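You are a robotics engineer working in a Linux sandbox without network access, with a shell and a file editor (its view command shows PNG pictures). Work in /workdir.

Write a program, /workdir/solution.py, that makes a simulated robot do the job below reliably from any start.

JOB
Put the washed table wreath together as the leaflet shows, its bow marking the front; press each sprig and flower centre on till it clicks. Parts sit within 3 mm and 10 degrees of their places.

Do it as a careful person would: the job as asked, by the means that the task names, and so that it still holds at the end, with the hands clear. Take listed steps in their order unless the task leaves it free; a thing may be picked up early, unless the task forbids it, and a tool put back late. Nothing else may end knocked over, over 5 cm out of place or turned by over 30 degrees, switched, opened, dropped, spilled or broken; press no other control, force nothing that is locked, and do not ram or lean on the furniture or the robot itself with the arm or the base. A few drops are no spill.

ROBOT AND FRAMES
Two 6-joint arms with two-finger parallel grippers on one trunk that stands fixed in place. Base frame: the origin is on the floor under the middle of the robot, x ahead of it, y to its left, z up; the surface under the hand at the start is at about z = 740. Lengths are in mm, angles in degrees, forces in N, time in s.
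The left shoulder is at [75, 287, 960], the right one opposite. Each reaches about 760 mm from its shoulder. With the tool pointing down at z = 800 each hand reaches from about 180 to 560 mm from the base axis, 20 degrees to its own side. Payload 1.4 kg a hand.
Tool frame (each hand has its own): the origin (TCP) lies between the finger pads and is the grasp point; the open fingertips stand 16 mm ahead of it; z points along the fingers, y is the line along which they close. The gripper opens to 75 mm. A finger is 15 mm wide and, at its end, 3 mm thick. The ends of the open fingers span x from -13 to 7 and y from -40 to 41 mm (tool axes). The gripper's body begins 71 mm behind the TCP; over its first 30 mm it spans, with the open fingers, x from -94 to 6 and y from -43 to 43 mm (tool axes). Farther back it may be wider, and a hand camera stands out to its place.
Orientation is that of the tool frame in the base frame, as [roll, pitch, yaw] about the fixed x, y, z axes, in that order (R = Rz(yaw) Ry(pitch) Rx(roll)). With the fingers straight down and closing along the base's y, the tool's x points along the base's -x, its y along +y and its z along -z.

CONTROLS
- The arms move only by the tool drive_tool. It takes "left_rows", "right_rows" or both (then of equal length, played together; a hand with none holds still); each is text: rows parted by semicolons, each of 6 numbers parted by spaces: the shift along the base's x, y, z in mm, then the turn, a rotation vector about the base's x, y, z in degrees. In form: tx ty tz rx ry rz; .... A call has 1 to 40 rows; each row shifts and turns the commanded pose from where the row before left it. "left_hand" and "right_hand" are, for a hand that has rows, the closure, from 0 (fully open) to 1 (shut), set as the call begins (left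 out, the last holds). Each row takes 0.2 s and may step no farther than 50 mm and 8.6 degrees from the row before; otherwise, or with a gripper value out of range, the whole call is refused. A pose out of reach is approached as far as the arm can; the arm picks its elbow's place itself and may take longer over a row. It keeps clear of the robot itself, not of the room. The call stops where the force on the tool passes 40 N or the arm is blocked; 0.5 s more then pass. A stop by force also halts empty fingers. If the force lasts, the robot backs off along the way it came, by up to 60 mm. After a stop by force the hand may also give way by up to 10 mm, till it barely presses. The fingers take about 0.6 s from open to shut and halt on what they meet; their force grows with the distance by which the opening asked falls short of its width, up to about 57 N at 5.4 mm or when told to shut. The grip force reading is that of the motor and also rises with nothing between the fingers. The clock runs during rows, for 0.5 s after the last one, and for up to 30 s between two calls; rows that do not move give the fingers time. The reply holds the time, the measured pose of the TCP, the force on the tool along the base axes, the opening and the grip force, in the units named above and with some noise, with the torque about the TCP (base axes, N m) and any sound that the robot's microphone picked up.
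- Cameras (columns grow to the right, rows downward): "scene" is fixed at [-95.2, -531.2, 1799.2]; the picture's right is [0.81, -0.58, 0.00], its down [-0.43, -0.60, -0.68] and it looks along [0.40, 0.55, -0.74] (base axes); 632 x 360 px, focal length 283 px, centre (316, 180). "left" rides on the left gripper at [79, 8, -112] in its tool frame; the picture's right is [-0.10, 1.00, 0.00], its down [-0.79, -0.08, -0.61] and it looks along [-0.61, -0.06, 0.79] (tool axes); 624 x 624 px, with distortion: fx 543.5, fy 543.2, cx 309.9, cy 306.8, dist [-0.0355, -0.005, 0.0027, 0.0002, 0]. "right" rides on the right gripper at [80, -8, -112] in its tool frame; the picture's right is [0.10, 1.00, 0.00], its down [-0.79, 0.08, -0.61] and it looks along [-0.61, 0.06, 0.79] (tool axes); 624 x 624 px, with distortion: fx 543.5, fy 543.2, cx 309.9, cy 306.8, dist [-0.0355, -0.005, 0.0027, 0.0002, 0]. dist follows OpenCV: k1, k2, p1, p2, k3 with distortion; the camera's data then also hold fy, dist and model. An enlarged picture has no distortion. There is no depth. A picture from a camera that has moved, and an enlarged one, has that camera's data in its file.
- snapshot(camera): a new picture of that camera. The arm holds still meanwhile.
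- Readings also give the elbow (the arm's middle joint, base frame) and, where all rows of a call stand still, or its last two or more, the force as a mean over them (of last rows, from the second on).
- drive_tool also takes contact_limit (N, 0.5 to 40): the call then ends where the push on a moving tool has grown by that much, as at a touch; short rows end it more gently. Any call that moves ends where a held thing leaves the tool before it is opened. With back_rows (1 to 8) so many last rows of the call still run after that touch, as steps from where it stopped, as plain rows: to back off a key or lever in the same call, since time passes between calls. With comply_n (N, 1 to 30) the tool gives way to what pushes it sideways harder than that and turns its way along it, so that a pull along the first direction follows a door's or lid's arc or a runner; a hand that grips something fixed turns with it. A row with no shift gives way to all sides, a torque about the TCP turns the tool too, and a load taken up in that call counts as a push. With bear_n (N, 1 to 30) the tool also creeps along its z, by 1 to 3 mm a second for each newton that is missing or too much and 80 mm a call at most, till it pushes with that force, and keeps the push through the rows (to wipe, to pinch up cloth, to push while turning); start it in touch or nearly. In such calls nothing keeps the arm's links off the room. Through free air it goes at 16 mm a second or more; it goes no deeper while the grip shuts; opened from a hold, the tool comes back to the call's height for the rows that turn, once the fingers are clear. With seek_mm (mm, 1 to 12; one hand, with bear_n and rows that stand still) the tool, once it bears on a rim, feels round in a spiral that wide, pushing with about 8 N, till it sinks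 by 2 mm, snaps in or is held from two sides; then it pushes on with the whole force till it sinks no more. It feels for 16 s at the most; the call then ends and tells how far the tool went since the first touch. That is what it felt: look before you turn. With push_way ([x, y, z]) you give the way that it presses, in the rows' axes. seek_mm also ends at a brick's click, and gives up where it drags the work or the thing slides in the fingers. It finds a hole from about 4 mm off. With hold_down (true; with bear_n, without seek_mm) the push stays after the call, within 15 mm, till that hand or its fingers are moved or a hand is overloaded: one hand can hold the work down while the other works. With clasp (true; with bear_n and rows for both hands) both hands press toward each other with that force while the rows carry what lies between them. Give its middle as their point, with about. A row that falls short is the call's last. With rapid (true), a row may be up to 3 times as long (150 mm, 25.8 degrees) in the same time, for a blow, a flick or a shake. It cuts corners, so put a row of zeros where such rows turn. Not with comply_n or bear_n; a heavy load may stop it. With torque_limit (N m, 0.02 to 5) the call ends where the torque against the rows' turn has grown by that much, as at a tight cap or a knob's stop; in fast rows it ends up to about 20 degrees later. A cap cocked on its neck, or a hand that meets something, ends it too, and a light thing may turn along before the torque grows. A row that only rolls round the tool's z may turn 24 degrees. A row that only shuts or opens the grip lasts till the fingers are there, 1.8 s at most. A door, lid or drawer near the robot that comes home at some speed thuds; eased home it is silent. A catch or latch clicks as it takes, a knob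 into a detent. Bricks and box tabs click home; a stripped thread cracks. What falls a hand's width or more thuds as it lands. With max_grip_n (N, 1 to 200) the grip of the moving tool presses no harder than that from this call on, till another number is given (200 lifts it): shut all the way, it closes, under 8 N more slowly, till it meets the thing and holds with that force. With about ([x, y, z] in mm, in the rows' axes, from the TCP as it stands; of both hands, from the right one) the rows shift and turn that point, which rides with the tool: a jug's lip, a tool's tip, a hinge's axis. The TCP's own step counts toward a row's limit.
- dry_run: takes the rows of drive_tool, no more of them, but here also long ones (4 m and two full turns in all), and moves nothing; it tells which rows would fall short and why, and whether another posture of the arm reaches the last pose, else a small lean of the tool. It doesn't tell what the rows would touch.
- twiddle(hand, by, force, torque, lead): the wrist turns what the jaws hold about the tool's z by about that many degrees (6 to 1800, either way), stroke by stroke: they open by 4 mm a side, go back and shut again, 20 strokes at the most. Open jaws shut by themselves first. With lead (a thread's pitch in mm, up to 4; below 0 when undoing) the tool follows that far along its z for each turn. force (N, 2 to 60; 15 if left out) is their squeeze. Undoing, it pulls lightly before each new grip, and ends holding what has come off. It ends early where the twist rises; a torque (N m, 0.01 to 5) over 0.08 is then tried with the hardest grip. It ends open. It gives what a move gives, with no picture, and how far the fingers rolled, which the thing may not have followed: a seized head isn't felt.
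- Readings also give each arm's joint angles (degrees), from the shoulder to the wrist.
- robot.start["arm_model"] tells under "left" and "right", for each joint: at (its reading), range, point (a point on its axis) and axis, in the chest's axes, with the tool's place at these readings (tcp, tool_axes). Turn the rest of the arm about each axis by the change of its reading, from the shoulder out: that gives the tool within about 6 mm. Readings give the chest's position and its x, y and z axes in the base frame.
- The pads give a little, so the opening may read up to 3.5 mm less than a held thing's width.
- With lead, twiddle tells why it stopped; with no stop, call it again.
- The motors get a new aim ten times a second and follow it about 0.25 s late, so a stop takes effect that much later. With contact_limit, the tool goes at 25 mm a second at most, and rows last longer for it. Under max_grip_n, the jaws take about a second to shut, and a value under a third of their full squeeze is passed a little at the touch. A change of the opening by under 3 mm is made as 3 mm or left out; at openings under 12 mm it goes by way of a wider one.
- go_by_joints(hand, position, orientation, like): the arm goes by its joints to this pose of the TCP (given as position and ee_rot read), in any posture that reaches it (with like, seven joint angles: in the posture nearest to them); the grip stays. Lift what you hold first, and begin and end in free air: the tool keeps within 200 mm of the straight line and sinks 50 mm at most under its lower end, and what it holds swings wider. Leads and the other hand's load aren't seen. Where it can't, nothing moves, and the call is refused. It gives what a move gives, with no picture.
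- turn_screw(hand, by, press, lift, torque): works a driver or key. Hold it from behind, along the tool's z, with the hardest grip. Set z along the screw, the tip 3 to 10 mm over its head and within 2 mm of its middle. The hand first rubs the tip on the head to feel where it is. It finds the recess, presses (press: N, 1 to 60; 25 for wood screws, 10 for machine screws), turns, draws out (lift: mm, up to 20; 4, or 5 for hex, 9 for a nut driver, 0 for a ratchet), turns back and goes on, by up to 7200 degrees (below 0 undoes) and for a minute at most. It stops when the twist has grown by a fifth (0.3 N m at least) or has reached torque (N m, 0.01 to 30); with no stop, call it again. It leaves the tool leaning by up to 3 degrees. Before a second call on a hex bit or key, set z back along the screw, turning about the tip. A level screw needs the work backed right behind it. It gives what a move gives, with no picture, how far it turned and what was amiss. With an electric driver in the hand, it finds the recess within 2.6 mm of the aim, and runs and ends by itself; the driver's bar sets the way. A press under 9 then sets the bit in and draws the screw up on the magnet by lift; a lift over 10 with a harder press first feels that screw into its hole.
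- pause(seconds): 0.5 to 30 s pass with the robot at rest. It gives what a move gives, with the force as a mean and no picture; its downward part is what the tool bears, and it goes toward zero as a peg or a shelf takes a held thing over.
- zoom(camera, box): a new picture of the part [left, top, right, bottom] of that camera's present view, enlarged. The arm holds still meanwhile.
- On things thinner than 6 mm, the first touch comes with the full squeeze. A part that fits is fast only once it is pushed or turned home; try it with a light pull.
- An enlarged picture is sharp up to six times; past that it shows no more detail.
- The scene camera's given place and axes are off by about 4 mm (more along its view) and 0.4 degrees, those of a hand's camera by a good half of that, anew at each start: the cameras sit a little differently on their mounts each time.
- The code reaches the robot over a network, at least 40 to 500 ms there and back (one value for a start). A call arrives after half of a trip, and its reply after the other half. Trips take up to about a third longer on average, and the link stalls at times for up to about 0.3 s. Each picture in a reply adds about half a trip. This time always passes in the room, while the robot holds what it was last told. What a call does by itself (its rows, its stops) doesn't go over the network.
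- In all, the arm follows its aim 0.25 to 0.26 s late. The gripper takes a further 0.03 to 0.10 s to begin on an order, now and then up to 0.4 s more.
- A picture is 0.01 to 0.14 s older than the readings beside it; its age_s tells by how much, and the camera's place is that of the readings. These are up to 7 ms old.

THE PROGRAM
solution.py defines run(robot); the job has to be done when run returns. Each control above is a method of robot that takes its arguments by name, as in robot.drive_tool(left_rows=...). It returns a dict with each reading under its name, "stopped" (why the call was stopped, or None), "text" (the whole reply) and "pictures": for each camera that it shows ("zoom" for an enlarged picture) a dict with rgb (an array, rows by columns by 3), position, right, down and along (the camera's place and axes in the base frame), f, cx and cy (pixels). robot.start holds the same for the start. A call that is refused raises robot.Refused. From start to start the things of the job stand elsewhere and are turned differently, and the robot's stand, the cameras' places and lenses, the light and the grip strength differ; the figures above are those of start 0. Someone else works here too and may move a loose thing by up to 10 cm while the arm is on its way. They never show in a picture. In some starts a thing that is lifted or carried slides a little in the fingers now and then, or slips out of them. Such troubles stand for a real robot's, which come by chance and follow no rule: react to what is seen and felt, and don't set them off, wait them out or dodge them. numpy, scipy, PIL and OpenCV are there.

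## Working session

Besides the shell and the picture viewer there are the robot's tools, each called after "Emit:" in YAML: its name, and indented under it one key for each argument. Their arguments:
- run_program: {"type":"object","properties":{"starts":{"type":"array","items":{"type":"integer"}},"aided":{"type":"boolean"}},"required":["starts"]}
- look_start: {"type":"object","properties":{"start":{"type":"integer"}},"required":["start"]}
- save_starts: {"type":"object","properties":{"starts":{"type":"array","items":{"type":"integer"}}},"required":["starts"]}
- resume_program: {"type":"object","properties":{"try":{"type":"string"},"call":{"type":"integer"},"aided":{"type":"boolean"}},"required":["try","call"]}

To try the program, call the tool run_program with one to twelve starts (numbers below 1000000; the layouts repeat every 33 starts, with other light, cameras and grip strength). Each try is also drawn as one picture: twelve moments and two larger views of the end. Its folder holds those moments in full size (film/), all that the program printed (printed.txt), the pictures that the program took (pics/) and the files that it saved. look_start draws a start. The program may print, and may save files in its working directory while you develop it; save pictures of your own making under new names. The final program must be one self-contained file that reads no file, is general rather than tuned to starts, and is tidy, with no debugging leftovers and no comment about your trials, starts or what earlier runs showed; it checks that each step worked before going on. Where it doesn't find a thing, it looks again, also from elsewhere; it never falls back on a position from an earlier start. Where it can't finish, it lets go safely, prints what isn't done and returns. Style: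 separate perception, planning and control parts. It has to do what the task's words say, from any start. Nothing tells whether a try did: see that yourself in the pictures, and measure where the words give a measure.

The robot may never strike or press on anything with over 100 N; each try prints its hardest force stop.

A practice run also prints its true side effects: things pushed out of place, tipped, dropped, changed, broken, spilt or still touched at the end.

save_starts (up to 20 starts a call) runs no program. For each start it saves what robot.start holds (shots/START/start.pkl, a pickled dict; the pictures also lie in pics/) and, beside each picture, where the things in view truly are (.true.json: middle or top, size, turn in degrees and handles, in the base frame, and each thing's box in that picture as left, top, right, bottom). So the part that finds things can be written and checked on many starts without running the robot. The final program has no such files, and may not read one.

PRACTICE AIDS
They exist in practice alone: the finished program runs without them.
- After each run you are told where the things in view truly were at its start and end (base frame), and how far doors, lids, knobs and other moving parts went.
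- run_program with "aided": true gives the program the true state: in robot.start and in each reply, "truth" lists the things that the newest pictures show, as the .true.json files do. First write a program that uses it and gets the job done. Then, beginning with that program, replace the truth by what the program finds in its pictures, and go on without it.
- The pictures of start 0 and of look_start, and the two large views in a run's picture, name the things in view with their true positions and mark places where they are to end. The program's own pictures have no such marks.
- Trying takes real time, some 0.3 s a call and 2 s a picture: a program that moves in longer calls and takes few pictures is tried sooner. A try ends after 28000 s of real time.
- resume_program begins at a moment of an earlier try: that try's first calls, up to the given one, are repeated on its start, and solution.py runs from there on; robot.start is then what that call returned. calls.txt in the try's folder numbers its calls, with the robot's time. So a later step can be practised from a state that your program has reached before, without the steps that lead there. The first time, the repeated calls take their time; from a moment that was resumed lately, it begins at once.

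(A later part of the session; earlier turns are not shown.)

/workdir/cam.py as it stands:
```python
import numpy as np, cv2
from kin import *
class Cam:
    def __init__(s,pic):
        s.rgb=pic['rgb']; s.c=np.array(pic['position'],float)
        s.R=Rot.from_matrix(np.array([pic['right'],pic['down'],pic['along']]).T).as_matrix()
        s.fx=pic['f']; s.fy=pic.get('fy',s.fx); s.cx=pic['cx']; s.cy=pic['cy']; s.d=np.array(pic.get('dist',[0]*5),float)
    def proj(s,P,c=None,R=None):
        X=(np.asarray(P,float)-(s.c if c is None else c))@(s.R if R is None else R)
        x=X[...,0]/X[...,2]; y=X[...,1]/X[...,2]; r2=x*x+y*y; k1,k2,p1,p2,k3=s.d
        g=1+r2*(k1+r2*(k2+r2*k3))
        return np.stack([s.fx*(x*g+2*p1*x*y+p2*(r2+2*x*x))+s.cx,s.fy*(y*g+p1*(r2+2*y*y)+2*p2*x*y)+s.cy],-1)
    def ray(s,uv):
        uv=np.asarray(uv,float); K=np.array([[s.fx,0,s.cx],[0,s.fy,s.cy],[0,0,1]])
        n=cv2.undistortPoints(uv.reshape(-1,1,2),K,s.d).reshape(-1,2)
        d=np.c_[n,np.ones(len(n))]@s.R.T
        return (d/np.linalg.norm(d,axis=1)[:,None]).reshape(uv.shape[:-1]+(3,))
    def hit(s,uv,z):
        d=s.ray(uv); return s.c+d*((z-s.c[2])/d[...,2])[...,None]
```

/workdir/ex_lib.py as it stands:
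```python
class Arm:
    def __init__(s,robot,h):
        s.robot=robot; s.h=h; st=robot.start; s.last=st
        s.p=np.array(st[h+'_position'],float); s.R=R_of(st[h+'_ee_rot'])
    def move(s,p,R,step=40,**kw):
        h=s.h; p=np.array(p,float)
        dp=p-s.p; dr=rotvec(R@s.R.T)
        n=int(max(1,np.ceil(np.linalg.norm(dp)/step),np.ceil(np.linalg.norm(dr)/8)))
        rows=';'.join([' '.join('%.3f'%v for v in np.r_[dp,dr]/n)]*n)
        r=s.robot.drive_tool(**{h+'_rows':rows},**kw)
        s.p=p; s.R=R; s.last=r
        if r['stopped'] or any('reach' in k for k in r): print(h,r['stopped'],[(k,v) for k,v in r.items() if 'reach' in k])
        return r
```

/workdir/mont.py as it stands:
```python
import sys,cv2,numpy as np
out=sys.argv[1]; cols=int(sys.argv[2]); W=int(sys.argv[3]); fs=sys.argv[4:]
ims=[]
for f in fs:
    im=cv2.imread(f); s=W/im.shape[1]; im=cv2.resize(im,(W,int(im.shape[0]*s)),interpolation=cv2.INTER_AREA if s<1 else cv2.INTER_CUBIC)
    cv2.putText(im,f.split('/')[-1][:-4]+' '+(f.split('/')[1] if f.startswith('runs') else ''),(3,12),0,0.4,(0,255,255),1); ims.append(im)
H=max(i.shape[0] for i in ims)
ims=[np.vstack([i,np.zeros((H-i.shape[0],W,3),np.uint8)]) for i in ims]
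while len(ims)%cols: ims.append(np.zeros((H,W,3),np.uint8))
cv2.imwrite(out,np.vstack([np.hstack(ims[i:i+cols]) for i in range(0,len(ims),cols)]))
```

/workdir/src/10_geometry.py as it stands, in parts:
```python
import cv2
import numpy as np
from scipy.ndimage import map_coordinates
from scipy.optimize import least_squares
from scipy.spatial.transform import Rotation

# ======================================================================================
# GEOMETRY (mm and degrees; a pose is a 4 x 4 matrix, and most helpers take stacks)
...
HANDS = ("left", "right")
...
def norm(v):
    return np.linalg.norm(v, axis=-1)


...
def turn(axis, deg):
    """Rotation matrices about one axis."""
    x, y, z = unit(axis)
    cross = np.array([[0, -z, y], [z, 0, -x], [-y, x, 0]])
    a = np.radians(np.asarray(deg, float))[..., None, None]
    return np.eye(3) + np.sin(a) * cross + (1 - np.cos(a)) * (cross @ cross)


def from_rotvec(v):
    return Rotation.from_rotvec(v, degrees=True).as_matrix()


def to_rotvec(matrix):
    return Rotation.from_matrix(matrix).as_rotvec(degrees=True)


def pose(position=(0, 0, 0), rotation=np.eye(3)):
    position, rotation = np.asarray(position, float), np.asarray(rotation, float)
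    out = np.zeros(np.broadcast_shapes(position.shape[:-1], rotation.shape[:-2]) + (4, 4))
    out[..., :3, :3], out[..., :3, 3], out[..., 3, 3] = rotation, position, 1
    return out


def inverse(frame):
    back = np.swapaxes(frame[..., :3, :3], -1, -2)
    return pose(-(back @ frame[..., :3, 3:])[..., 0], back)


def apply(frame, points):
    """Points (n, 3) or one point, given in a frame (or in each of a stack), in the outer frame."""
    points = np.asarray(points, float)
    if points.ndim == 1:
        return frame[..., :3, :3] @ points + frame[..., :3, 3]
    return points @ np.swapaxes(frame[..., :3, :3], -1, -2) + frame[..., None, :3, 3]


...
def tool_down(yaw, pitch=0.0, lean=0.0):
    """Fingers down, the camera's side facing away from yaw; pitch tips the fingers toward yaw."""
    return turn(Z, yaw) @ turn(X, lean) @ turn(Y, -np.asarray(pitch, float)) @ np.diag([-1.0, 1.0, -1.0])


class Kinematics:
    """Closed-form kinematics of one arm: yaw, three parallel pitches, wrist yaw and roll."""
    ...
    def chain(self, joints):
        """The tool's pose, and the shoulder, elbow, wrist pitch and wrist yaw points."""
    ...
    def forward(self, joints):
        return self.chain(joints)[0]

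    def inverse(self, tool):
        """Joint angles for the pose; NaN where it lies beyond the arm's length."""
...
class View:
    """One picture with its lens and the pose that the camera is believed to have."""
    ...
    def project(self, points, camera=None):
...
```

```bash
cd /workdir && sed -n '5,7p' runs/012_start1/calls.txt | cut -c1-900; cat > /tmp/g.py <<'EOF'
import pickle,glob
for f in sorted(glob.glob('src/[123]*.py')): exec(open(f).read())
np.set_printoptions(precision=2,suppress=True,linewidth=200)
st,LOG,cal=pickle.load(open('runs/012_start1/log.pkl','rb'))
K={h:Kinematics(st,h) for h in HANDS}
for i,e in enumerate(LOG):
    if i%4==0 or i<6:
        A=K[e['hand']].forward(e['qcmd']); B=K[e['hand']].forward(e['read']); print(i,e['hand'],e['time_s'],B[:3,3]-A[:3,3],to_rotvec(B[:3,:3]@A[:3,:3].T),e['read']-e['qcmd'])
EOF
python3 /tmp/g.py
```

```text
5 18.0 s drive_tool
6 20.2 s drive_tool
7 22.4 s drive_tool
0 left 5.2 [ 0.56 -0.42  0.42] [0.05 0.13 0.2 ] [ 0.1   0.25 -0.27  0.15  0.05  0.3 ]
1 right 8.4 [ 2.13  1.59 -0.36] [-0.01 -0.34 -0.2 ] [ 0.31  0.22 -0.16 -0.39  0.07  0.51]
2 right 13.4 [-0.97 -2.83  3.05] [ 0.29 -0.03 -0.  ] [-0.3  -1.05  1.15 -0.29 -0.22 -0.3 ]
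3 right 15.8 [ 0.69 -0.99  3.2 ] [0.38 0.01 0.1 ] [-0.25 -0.32 -0.19  0.31 -0.32 -0.35]
4 right 18.0 [ 0.58 -1.97  2.86] [ 0.7  -0.14 -0.1 ] [-0.43 -0.91  0.89 -0.49 -0.5  -0.33]
5 right 20.2 [ 0.87 -1.66  2.8 ] [ 0.7  -0.14 -0.1 ] [-0.41 -0.79  0.7  -0.42 -0.5  -0.31]
8 right 26.9 [ 1.05 -1.36  2.7 ] [ 0.7  -0.14 -0.  ] [-0.39 -0.69  0.54 -0.36 -0.5  -0.39]
12 right 36.8 [ 1.44 -1.89  2.38] [0.64 0.17 0.2 ] [-0.49 -0.28 -0.06  0.13 -0.62 -0.69]
16 right 49.8 [ 1.65 -2.51  3.01] [ 0.57 -0.11 -0.1 ] [-0.52 -0.6   0.32 -0.13 -0.41 -0.42]
20 right 62.9 [ 2.38 -2.53  3.5 ] [ 0.69  0.08 -0.2 ] [-0.65 -0.33 -0.25  0.26 -0.61 -0.45]
24 right 74.2 [2.61 0.33 2.78] [ 0.24 -0.35  0.3 ] [-0.12  0.14 -0.96  0.4  -0.01 -0.42]
28 right 85.6 [3.13 0.69 2.74] [ 0.21 -0.48  0.6 ] [-0.05  0.23 -1.13  0.39  0.1  -0.65]
32 right 96.9 [ 4.51 -1.08  1.58] [ 0.74 -0.01  0.1 ] [-0.62  0.42 -1.19  0.35 -0.61 -0.72]
36 right 108.2 [4.48 0.34 1.37] [ 0.8  -0.32  0.2 ] [-0.42  0.26 -0.91 -0.07 -0.49 -0.62]
40 right 119.4 [3.52 0.4  2.3 ] [ 0.26 -0.57  0.8 ] [-0.09  0.13 -0.86  0.12  0.11 -0.89]
44 right 130.7 [5.52 2.27 2.16] [ 0.4  -0.83  0.7 ] [-0.03  0.59 -1.71  0.21  0.12 -0.73]
48 right 144.0 [ 7.13  2.18 -1.62] [ 0.24 -0.11  0.2 ] [ 0.11  1.48 -0.93 -0.7  -0.22 -0.09]
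52 right 156.7 [5.29 0.08 2.74] [ 0.83 -0.16 -0.16] [-0.53  0.41 -1.15  0.09 -0.64 -0.06]
56 right 165.6 [4.2  0.01 2.87] [ 0.69 -0.17  0.09] [-0.45  0.26 -0.93  0.12 -0.64 -0.26]
60 right 176.4 [ 4.95 -0.07  3.39] [ 0.99  0.04 -0.21] [-0.6   0.34 -1.16  0.21 -0.87  0.05]
64 right 189.3 [5.41 0.71 2.04] [ 0.9  -0.23 -0.26] [-0.48  0.48 -1.08 -0.16 -0.58  0.08]
68 right 201.8 [ 3.75 -0.11  1.73] [ 0.69 -0.17 -0.11] [-0.41  0.13 -0.44 -0.26 -0.52 -0.05]
72 right 213.2 [3.61 1.23 1.51] [ 0.96 -0.16 -0.41] [-0.32  0.14 -0.33 -0.58 -0.51  0.39]
76 right 224.4 [4.57 0.33 1.82] [ 0.8  -0.04 -0.51] [-0.45  0.42 -0.98 -0.01 -0.49  0.35]
80 right 235.8 [4.14 0.58 2.92] [ 0.9  -0.23 -0.56] [-0.37  0.08 -0.54 -0.33 -0.38  0.43]
84 right 247.1 [3.28 0.82 2.27] [ 0.9  -0.23 -0.56] [-0.29 -0.06 -0.14 -0.59 -0.34  0.51]
88 right 258.4 [3.33 1.27 1.25] [ 0.8  -0.04 -0.61] [-0.27  0.32 -0.66 -0.25 -0.35  0.59]
92 right 269.6 [3.51 2.09 0.64] [ 1.2  -0.03 -0.36] [-0.34  0.24 -0.3  -0.78 -0.77  0.47]
96 left 285.7 [-2.76  3.03  1.41] [-0.07  0.36  0.5 ] [-0.25 -0.7   0.67  0.25 -0.29  0.25]
100 left 294.6 [-0.86  0.26  1.64] [-0.13 -0.38 -0.1 ] [ 0.13 -0.63  0.49 -0.24  0.15  0.03]
104 left 303.5 [-0.65 -0.06  2.35] [-0.01 -0.56  0.1 ] [ 0.23 -0.62  0.32 -0.12  0.36  0.33]
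108 left 315.5 [-0.79 -1.43  2.59] [ 0.02 -0.66 -0.1 ] [ 0.45 -0.54  0.16 -0.1   0.44  0.35]
112 left 328.4 [-1.97 -1.16  1.83] [ 0.06 -0.34 -0.2 ] [ 0.48 -0.49  0.27 -0.    0.27  0.28]
116 left 340.5 [-1.4  -1.61  1.39] [-0.62 -0.39  0.4 ] [ 0.2  -0.7   0.57 -0.57 -0.21  0.6 ]
120 left 351.8 [-0.6  -1.4   2.09] [-0.72 -0.41  0.3 ] [ 0.08 -0.73  0.43 -0.48 -0.27  0.38]
124 left 363.1 [-2.53 -1.94  1.34] [-0.13 -0.99  0.2 ] [ 0.72 -0.93  0.98 -0.87  0.55  0.92]
128 left 374.4 [-2.24 -1.86  1.34] [-0.17 -0.79  0.2 ] [ 0.6  -0.79  0.78 -0.69  0.4   0.8 ]
132 left 385.9 [-2.06 -2.72  1.05] [ 0.01 -0.66 -0.1 ] [ 0.73 -0.45  0.4  -0.43  0.44  0.63]
136 left 397.2 [-2.58 -1.57  0.85] [-0.83 -0.33  0.6 ] [ 0.21 -0.92  0.98 -0.85 -0.41  0.81]
140 left 408.4 [-1.95 -2.04  0.52] [-0.6  -0.49  0.4 ] [ 0.34 -0.72  0.8  -0.84 -0.13  0.74]
```

```bash
cd /workdir && cat > /tmp/g.py <<'EOF'
import json,glob,numpy as np,collections
D=collections.defaultdict(list)
for s in range(12):
    T={}
    for f in glob.glob(f'shots/{s}/pics/*.true.json'):
        for t in json.load(open(f))['things']: T[(t['name'],tuple(t['centre']))]=t
    T=list(T.values()); r=[t for t in T if 'ring' in t['name']]
    if not r: print(s,'no ring'); continue
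    c=np.array(r[0]['centre'])*[1,1,0]
    print(s,c[:2],[ (np.array(t['centre'])[:2]-c[:2]).tolist()+[t['yaw']] for t in T if 'tray' in t['name']], [(t['name'],(np.array(t['centre'])-c).tolist(),t.get('size'),t.get('yaw')) for t in T if not any(k in t['name'] for k in('ring','sprig','flower','tray','candle'))])
    for t in T: D[t['name']].append(np.r_[np.array(t['centre'])-c,t['centre'][:2]])
for k,v in D.items(): print(k,len(v),np.min(v,0),np.max(v,0))
EOF
python3 /tmp/g.py; python3 mont.py /tmp/m1.png 3 620 $(for s in 0 1 2 3 4 5 6 7 8 9 10 11; do echo shots/$s/pics/000_scene.png; done)
```

```text
0 [416.  20.] [[36.0, -314.0, -85.0], [29.0, 315.0, -90.0]] []
1 [411. -46.] [[34.0, -269.0, -90.0], [34.0, 381.0, -90.0]] []
2 [512.  44.] [] []
3 [472. 174.] [] []
4 [434. -33.] [] []
5 [494.  82.] [] []
6 [425.  88.] [] []
7 [380. -10.] [] []
8 [477.  59.] [] []
9 [394. -49.] [] []
10 [509. 116.] [] []
11 [402. 129.] [] []
wreath ring 12 [  0.   0. 779. 380. -49.] [  0.   0. 779. 512. 174.]
plastic flower 48 [ -29. -388.  758.  396. -410.] [ 176. -224.  758.  653. -108.]
battery candle 12 [-144. -487.  793.  273. -358.] [ -17. -227.  797.  460.  -88.]
berry sprig 47 [-158.  217.  755.  267.  205.] [263. 423. 774. 709. 527.]
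leaf sprig 38 [-154.  251.  755.  262.  243.] [269. 461. 774. 716. 580.]
white drying tray 4 [  29. -314.  748.  445. -315.] [ 36. 381. 750. 452. 335.]
flower centre 31 [ -97. -527.  748.  286. -508.] [ 232. -269.  752.  709. -190.]
```

View /tmp/m1.png

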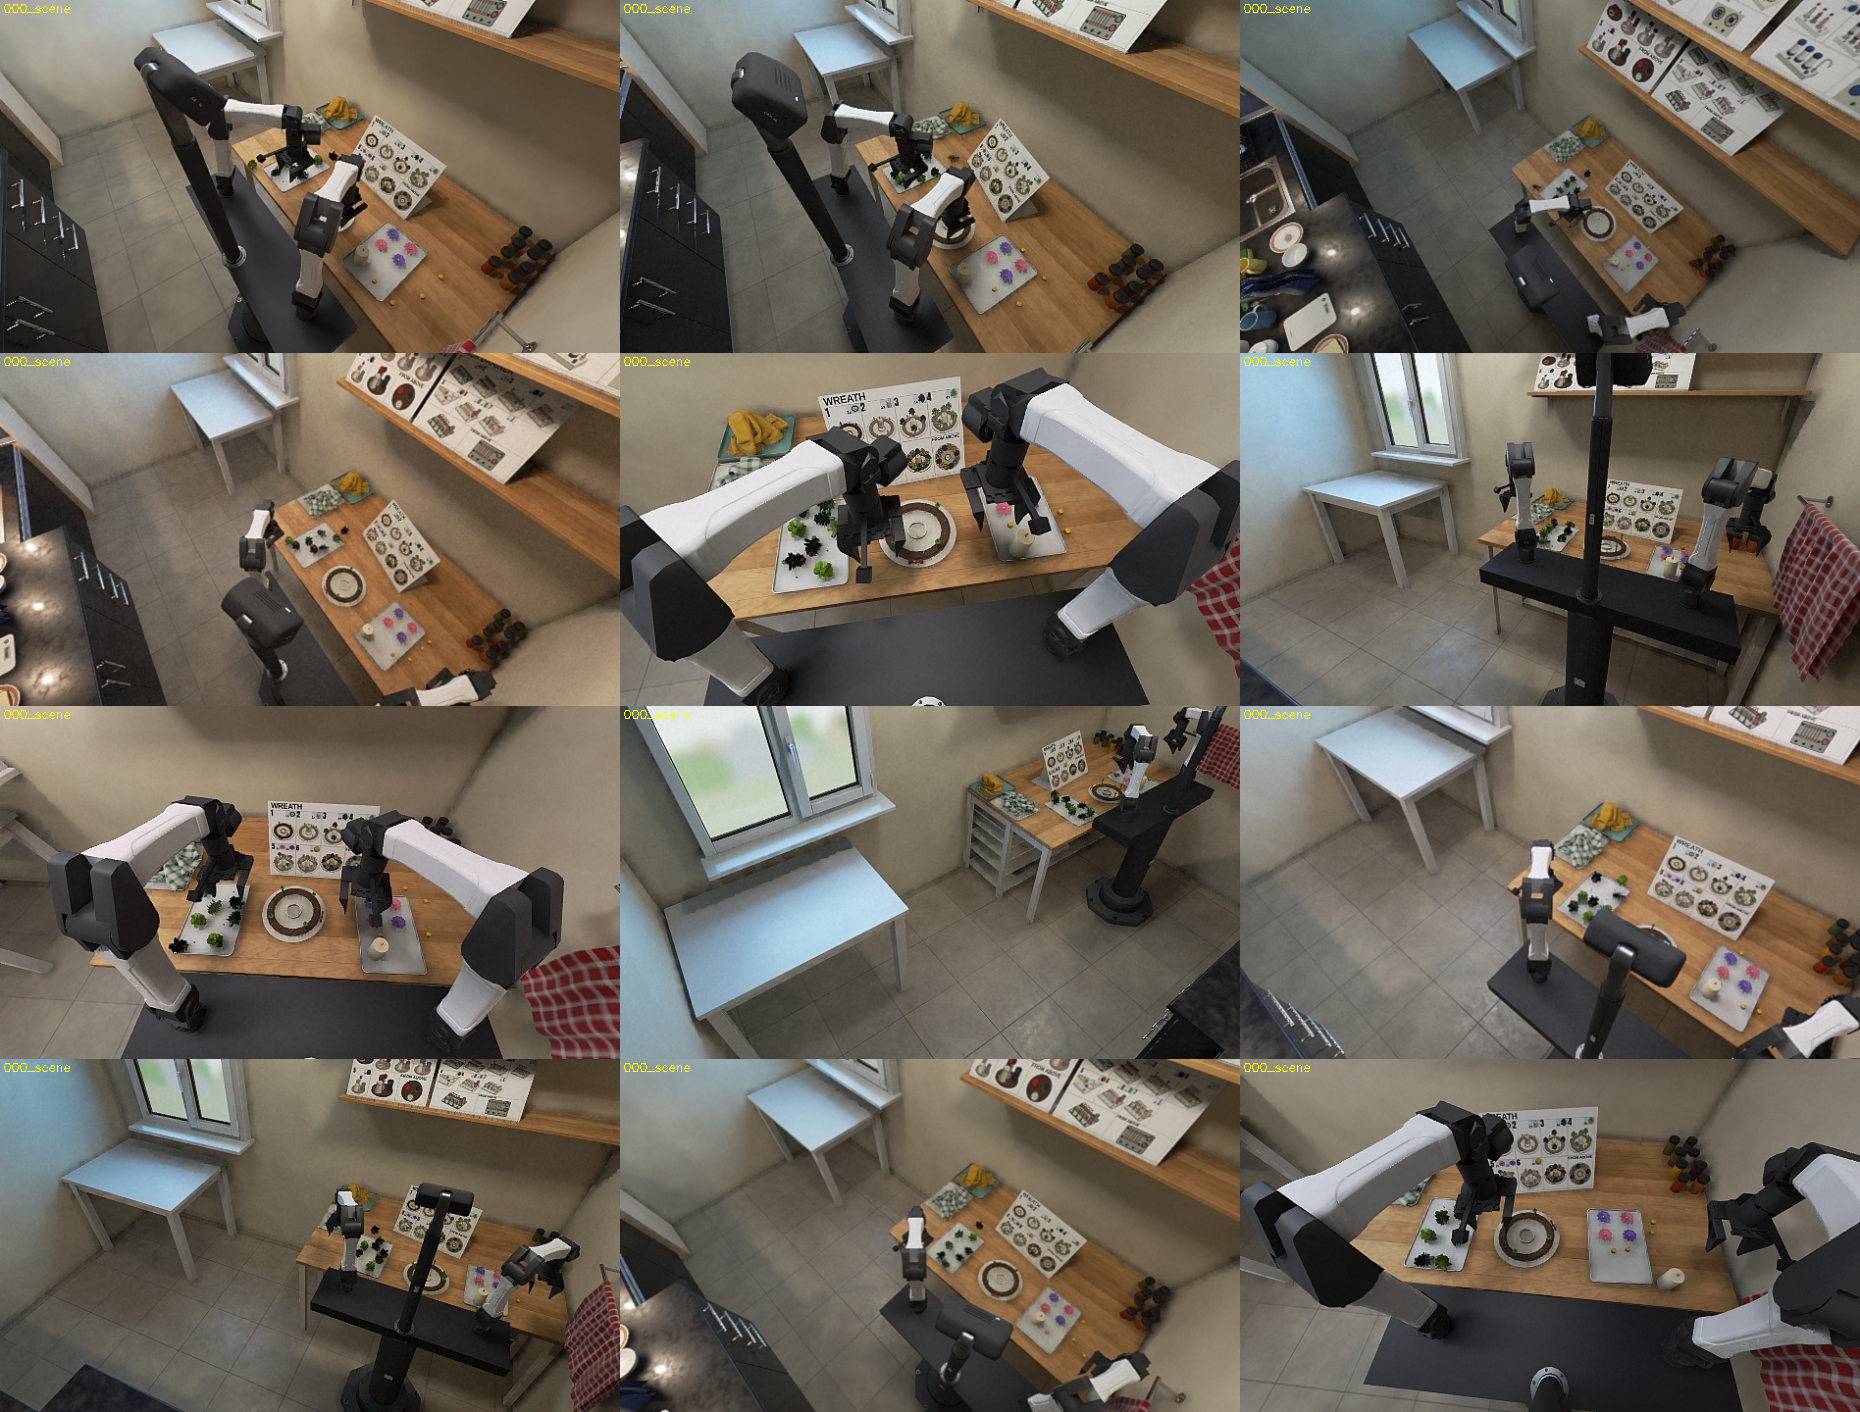

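```bash
cd /workdir && mkdir -p old && cp -r src old/src1 && mv ex_arm.py ex_lib.py kin.py cam.py ringfit.py old/ && python3 - <<'EOF'
s=open('src/10_geometry.py').read()
s=s.replace("import cv2\nimport numpy as np\nfrom scipy.ndimage import map_coordinates\nfrom scipy.optimize import least_squares\nfrom scipy.spatial.transform import Rotation\n\n","")
s=s.rstrip('\n')+'''


def grid(*axes):
    """All combinations of the given values, one array for each axis."""
    return [values.ravel() for values in np.meshgrid(*[np.asarray(a, float) for a in axes], indexing="ij")]


def between(first, second, count):
    """Poses on the straight way from one pose to another, without the first."""
    shares = np.linspace(0, 1, count + 1)[1:, None]
    swing = to_rotvec(second[:3, :3] @ first[:3, :3].T)
    return pose(first[:3, 3] + shares * (second[:3, 3] - first[:3, 3]), from_rotvec(shares * swing) @ first[:3, :3])


class Solid:
    """A box, or a cylinder along z, given by its middle and its half sizes."""

    def __init__(self, frame, half, is_round=False):
        self.back, self.half, self.is_round = inverse(frame), np.array(half, float), is_round
        reach = np.abs(frame[:3, :3]) @ self.half
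        self.low, self.high = frame[:3, 3] - reach, frame[:3, 3] + reach

    def distance(self, points):
        beyond = np.abs(apply(self.back, points))
        if self.is_round:
            beyond = np.stack([np.hypot(beyond[:, 0], beyond[:, 1]), beyond[:, 2]], -1)
        beyond = beyond - self.half[-beyond.shape[1]:]
        return norm(np.maximum(beyond, 0)) + np.minimum(beyond.max(1), 0)


def cylinder_solid(frame, x, y, low, high, radius):
    return Solid(frame @ pose([x, y, (low + high) / 2]), (radius, radius, (high - low) / 2), True)


def box_solid(frame, xs, ys, zs):
    bounds = np.array([xs, ys, zs], float)
    return Solid(frame @ pose(bounds.mean(1)), (bounds[:, 1] - bounds[:, 0]) / 2)


def clearance(centres, radii, solids, limit=25.0):
    """For each set of balls (sets, balls, 3), the least gap to the solids, up to the limit."""
    gaps = np.full(centres.shape[:2], float(limit))
    if not gaps.size:
        return np.zeros(len(centres))
    reach = np.broadcast_to(radii, gaps.shape[1:])[:, None] + limit
    low, high = centres.min(0) - reach, centres.max(0) + reach
    for solid in solids:
        near = np.flatnonzero(((low < solid.high) & (high > solid.low)).all(1))
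        if len(near):
            found = solid.distance(centres[:, near].reshape(-1, 3)).reshape(len(centres), -1)
            gaps[:, near] = np.minimum(gaps[:, near], found - (reach[near, 0] - limit))
    return gaps.min(1)


def ball_gap(centres, radii, other_centres, other_radii):
    """The least gap between two sets of balls; either may be a stack of sets."""
    squared = ((centres**2).sum(-1)[..., :, None] + (other_centres**2).sum(-1)[..., None, :]
               - 2 * centres @ np.swapaxes(other_centres, -1, -2))
    return (np.sqrt(np.maximum(squared, 0)) - radii[:, None] - other_radii).min((-1, -2))
'''
s=s.replace('''    return turn(Z, yaw) @ turn(X, lean)''','''    return turn(Z, yaw) @ turn(X, lean)''')
open('src/10_geometry.py','w').write(s)
EOF
cat > src/00_head.py <<'EOF'
"""Puts the table wreath together: candle, berry sprigs, leaf sprigs, flowers, flower centres."""

from dataclasses import dataclass
from functools import lru_cache

import cv2
import numpy as np
from scipy.ndimage import map_coordinates
from scipy.optimize import least_squares
from scipy.spatial.transform import Rotation

EOF
python3 - <<'EOF'
import pickle,numpy as np
np.set_printoptions(precision=1,suppress=True)
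exec(open('/workdir/src/00_head.py').read()+open('/workdir/src/10_geometry.py').read())
st=pickle.load(open('/workdir/shots/0/start.pkl','rb'))
k=Kinematics(st,'left'); print(k.base,k.shoulder,k.upper,k.fore,k.wrist,k.tool_offset,k.limits,k.signs)
print(k.chain(np.array([0,20,90,70,90,0.])))
EOF
```

```text
[ 60.  300.1 960. ] [20.  0.  0.] [ -0.   0. 264.] [245.1   0.   59.9] [74.  0.  0.] [166.3   0.  -44.1] [[-148.  173.]
 [ -88.  118.]
 [   2.  175.]
 [ -88.   88.]
 [   2.  178.]
 [-118.  118.]] [-1.  1.  1.  1.  1. -1.]
(array([[ -1. ,   0. ,   0. , 377. ],
       [  0. ,   1. ,   0. , 300.1],
       [ -0. ,   0. ,  -1. , 940.4],
       [  0. ,   0. ,   0. ,   1. ]]), array([[  80. ,  300.1,  960. ],
       [ 170.3,  300.1, 1208.1],
       [ 421.1,  300.1, 1180.6],
       [ 421.1,  300.1, 1106.6]]))
```

```bash
cd /workdir && cat > /tmp/g.py <<'EOF'
import pickle,glob
exec(open('/workdir/src/00_head.py').read()+open('/workdir/src/10_geometry.py').read())
outs=[]
for s in (0,5,7,9,4,6):
    st=pickle.load(open(f'shots/{s}/start.pkl','rb')); v=View(st['pictures']['scene']); im=cv2.resize(v.rgb[...,::-1],None,fx=1.5,fy=1.5); im=(255*(im/255.)**.6).astype(np.uint8)
    for z in (893,):
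        P=np.array([(x,y,z) for x,y in[(-130,-400),(130,-400),(130,400),(-130,400)]],float); p=np.round((v.project(P)+.5)*1.5).astype(np.int32); cv2.polylines(im,[p],True,(0,0,255),1)
    p=np.round((v.project(np.array([[0,0,893],[0,0,1500.]]))+.5)*1.5).astype(np.int32); cv2.polylines(im,[p],False,(0,255,0),1)
    outs.append(cv2.resize(im,(948,540)))
cv2.imwrite('/tmp/m1.png',np.vstack([np.hstack(outs[i:i+2]) for i in (0,2,4)]))
EOF
python3 /tmp/g.py
```

```text
(no output)
```

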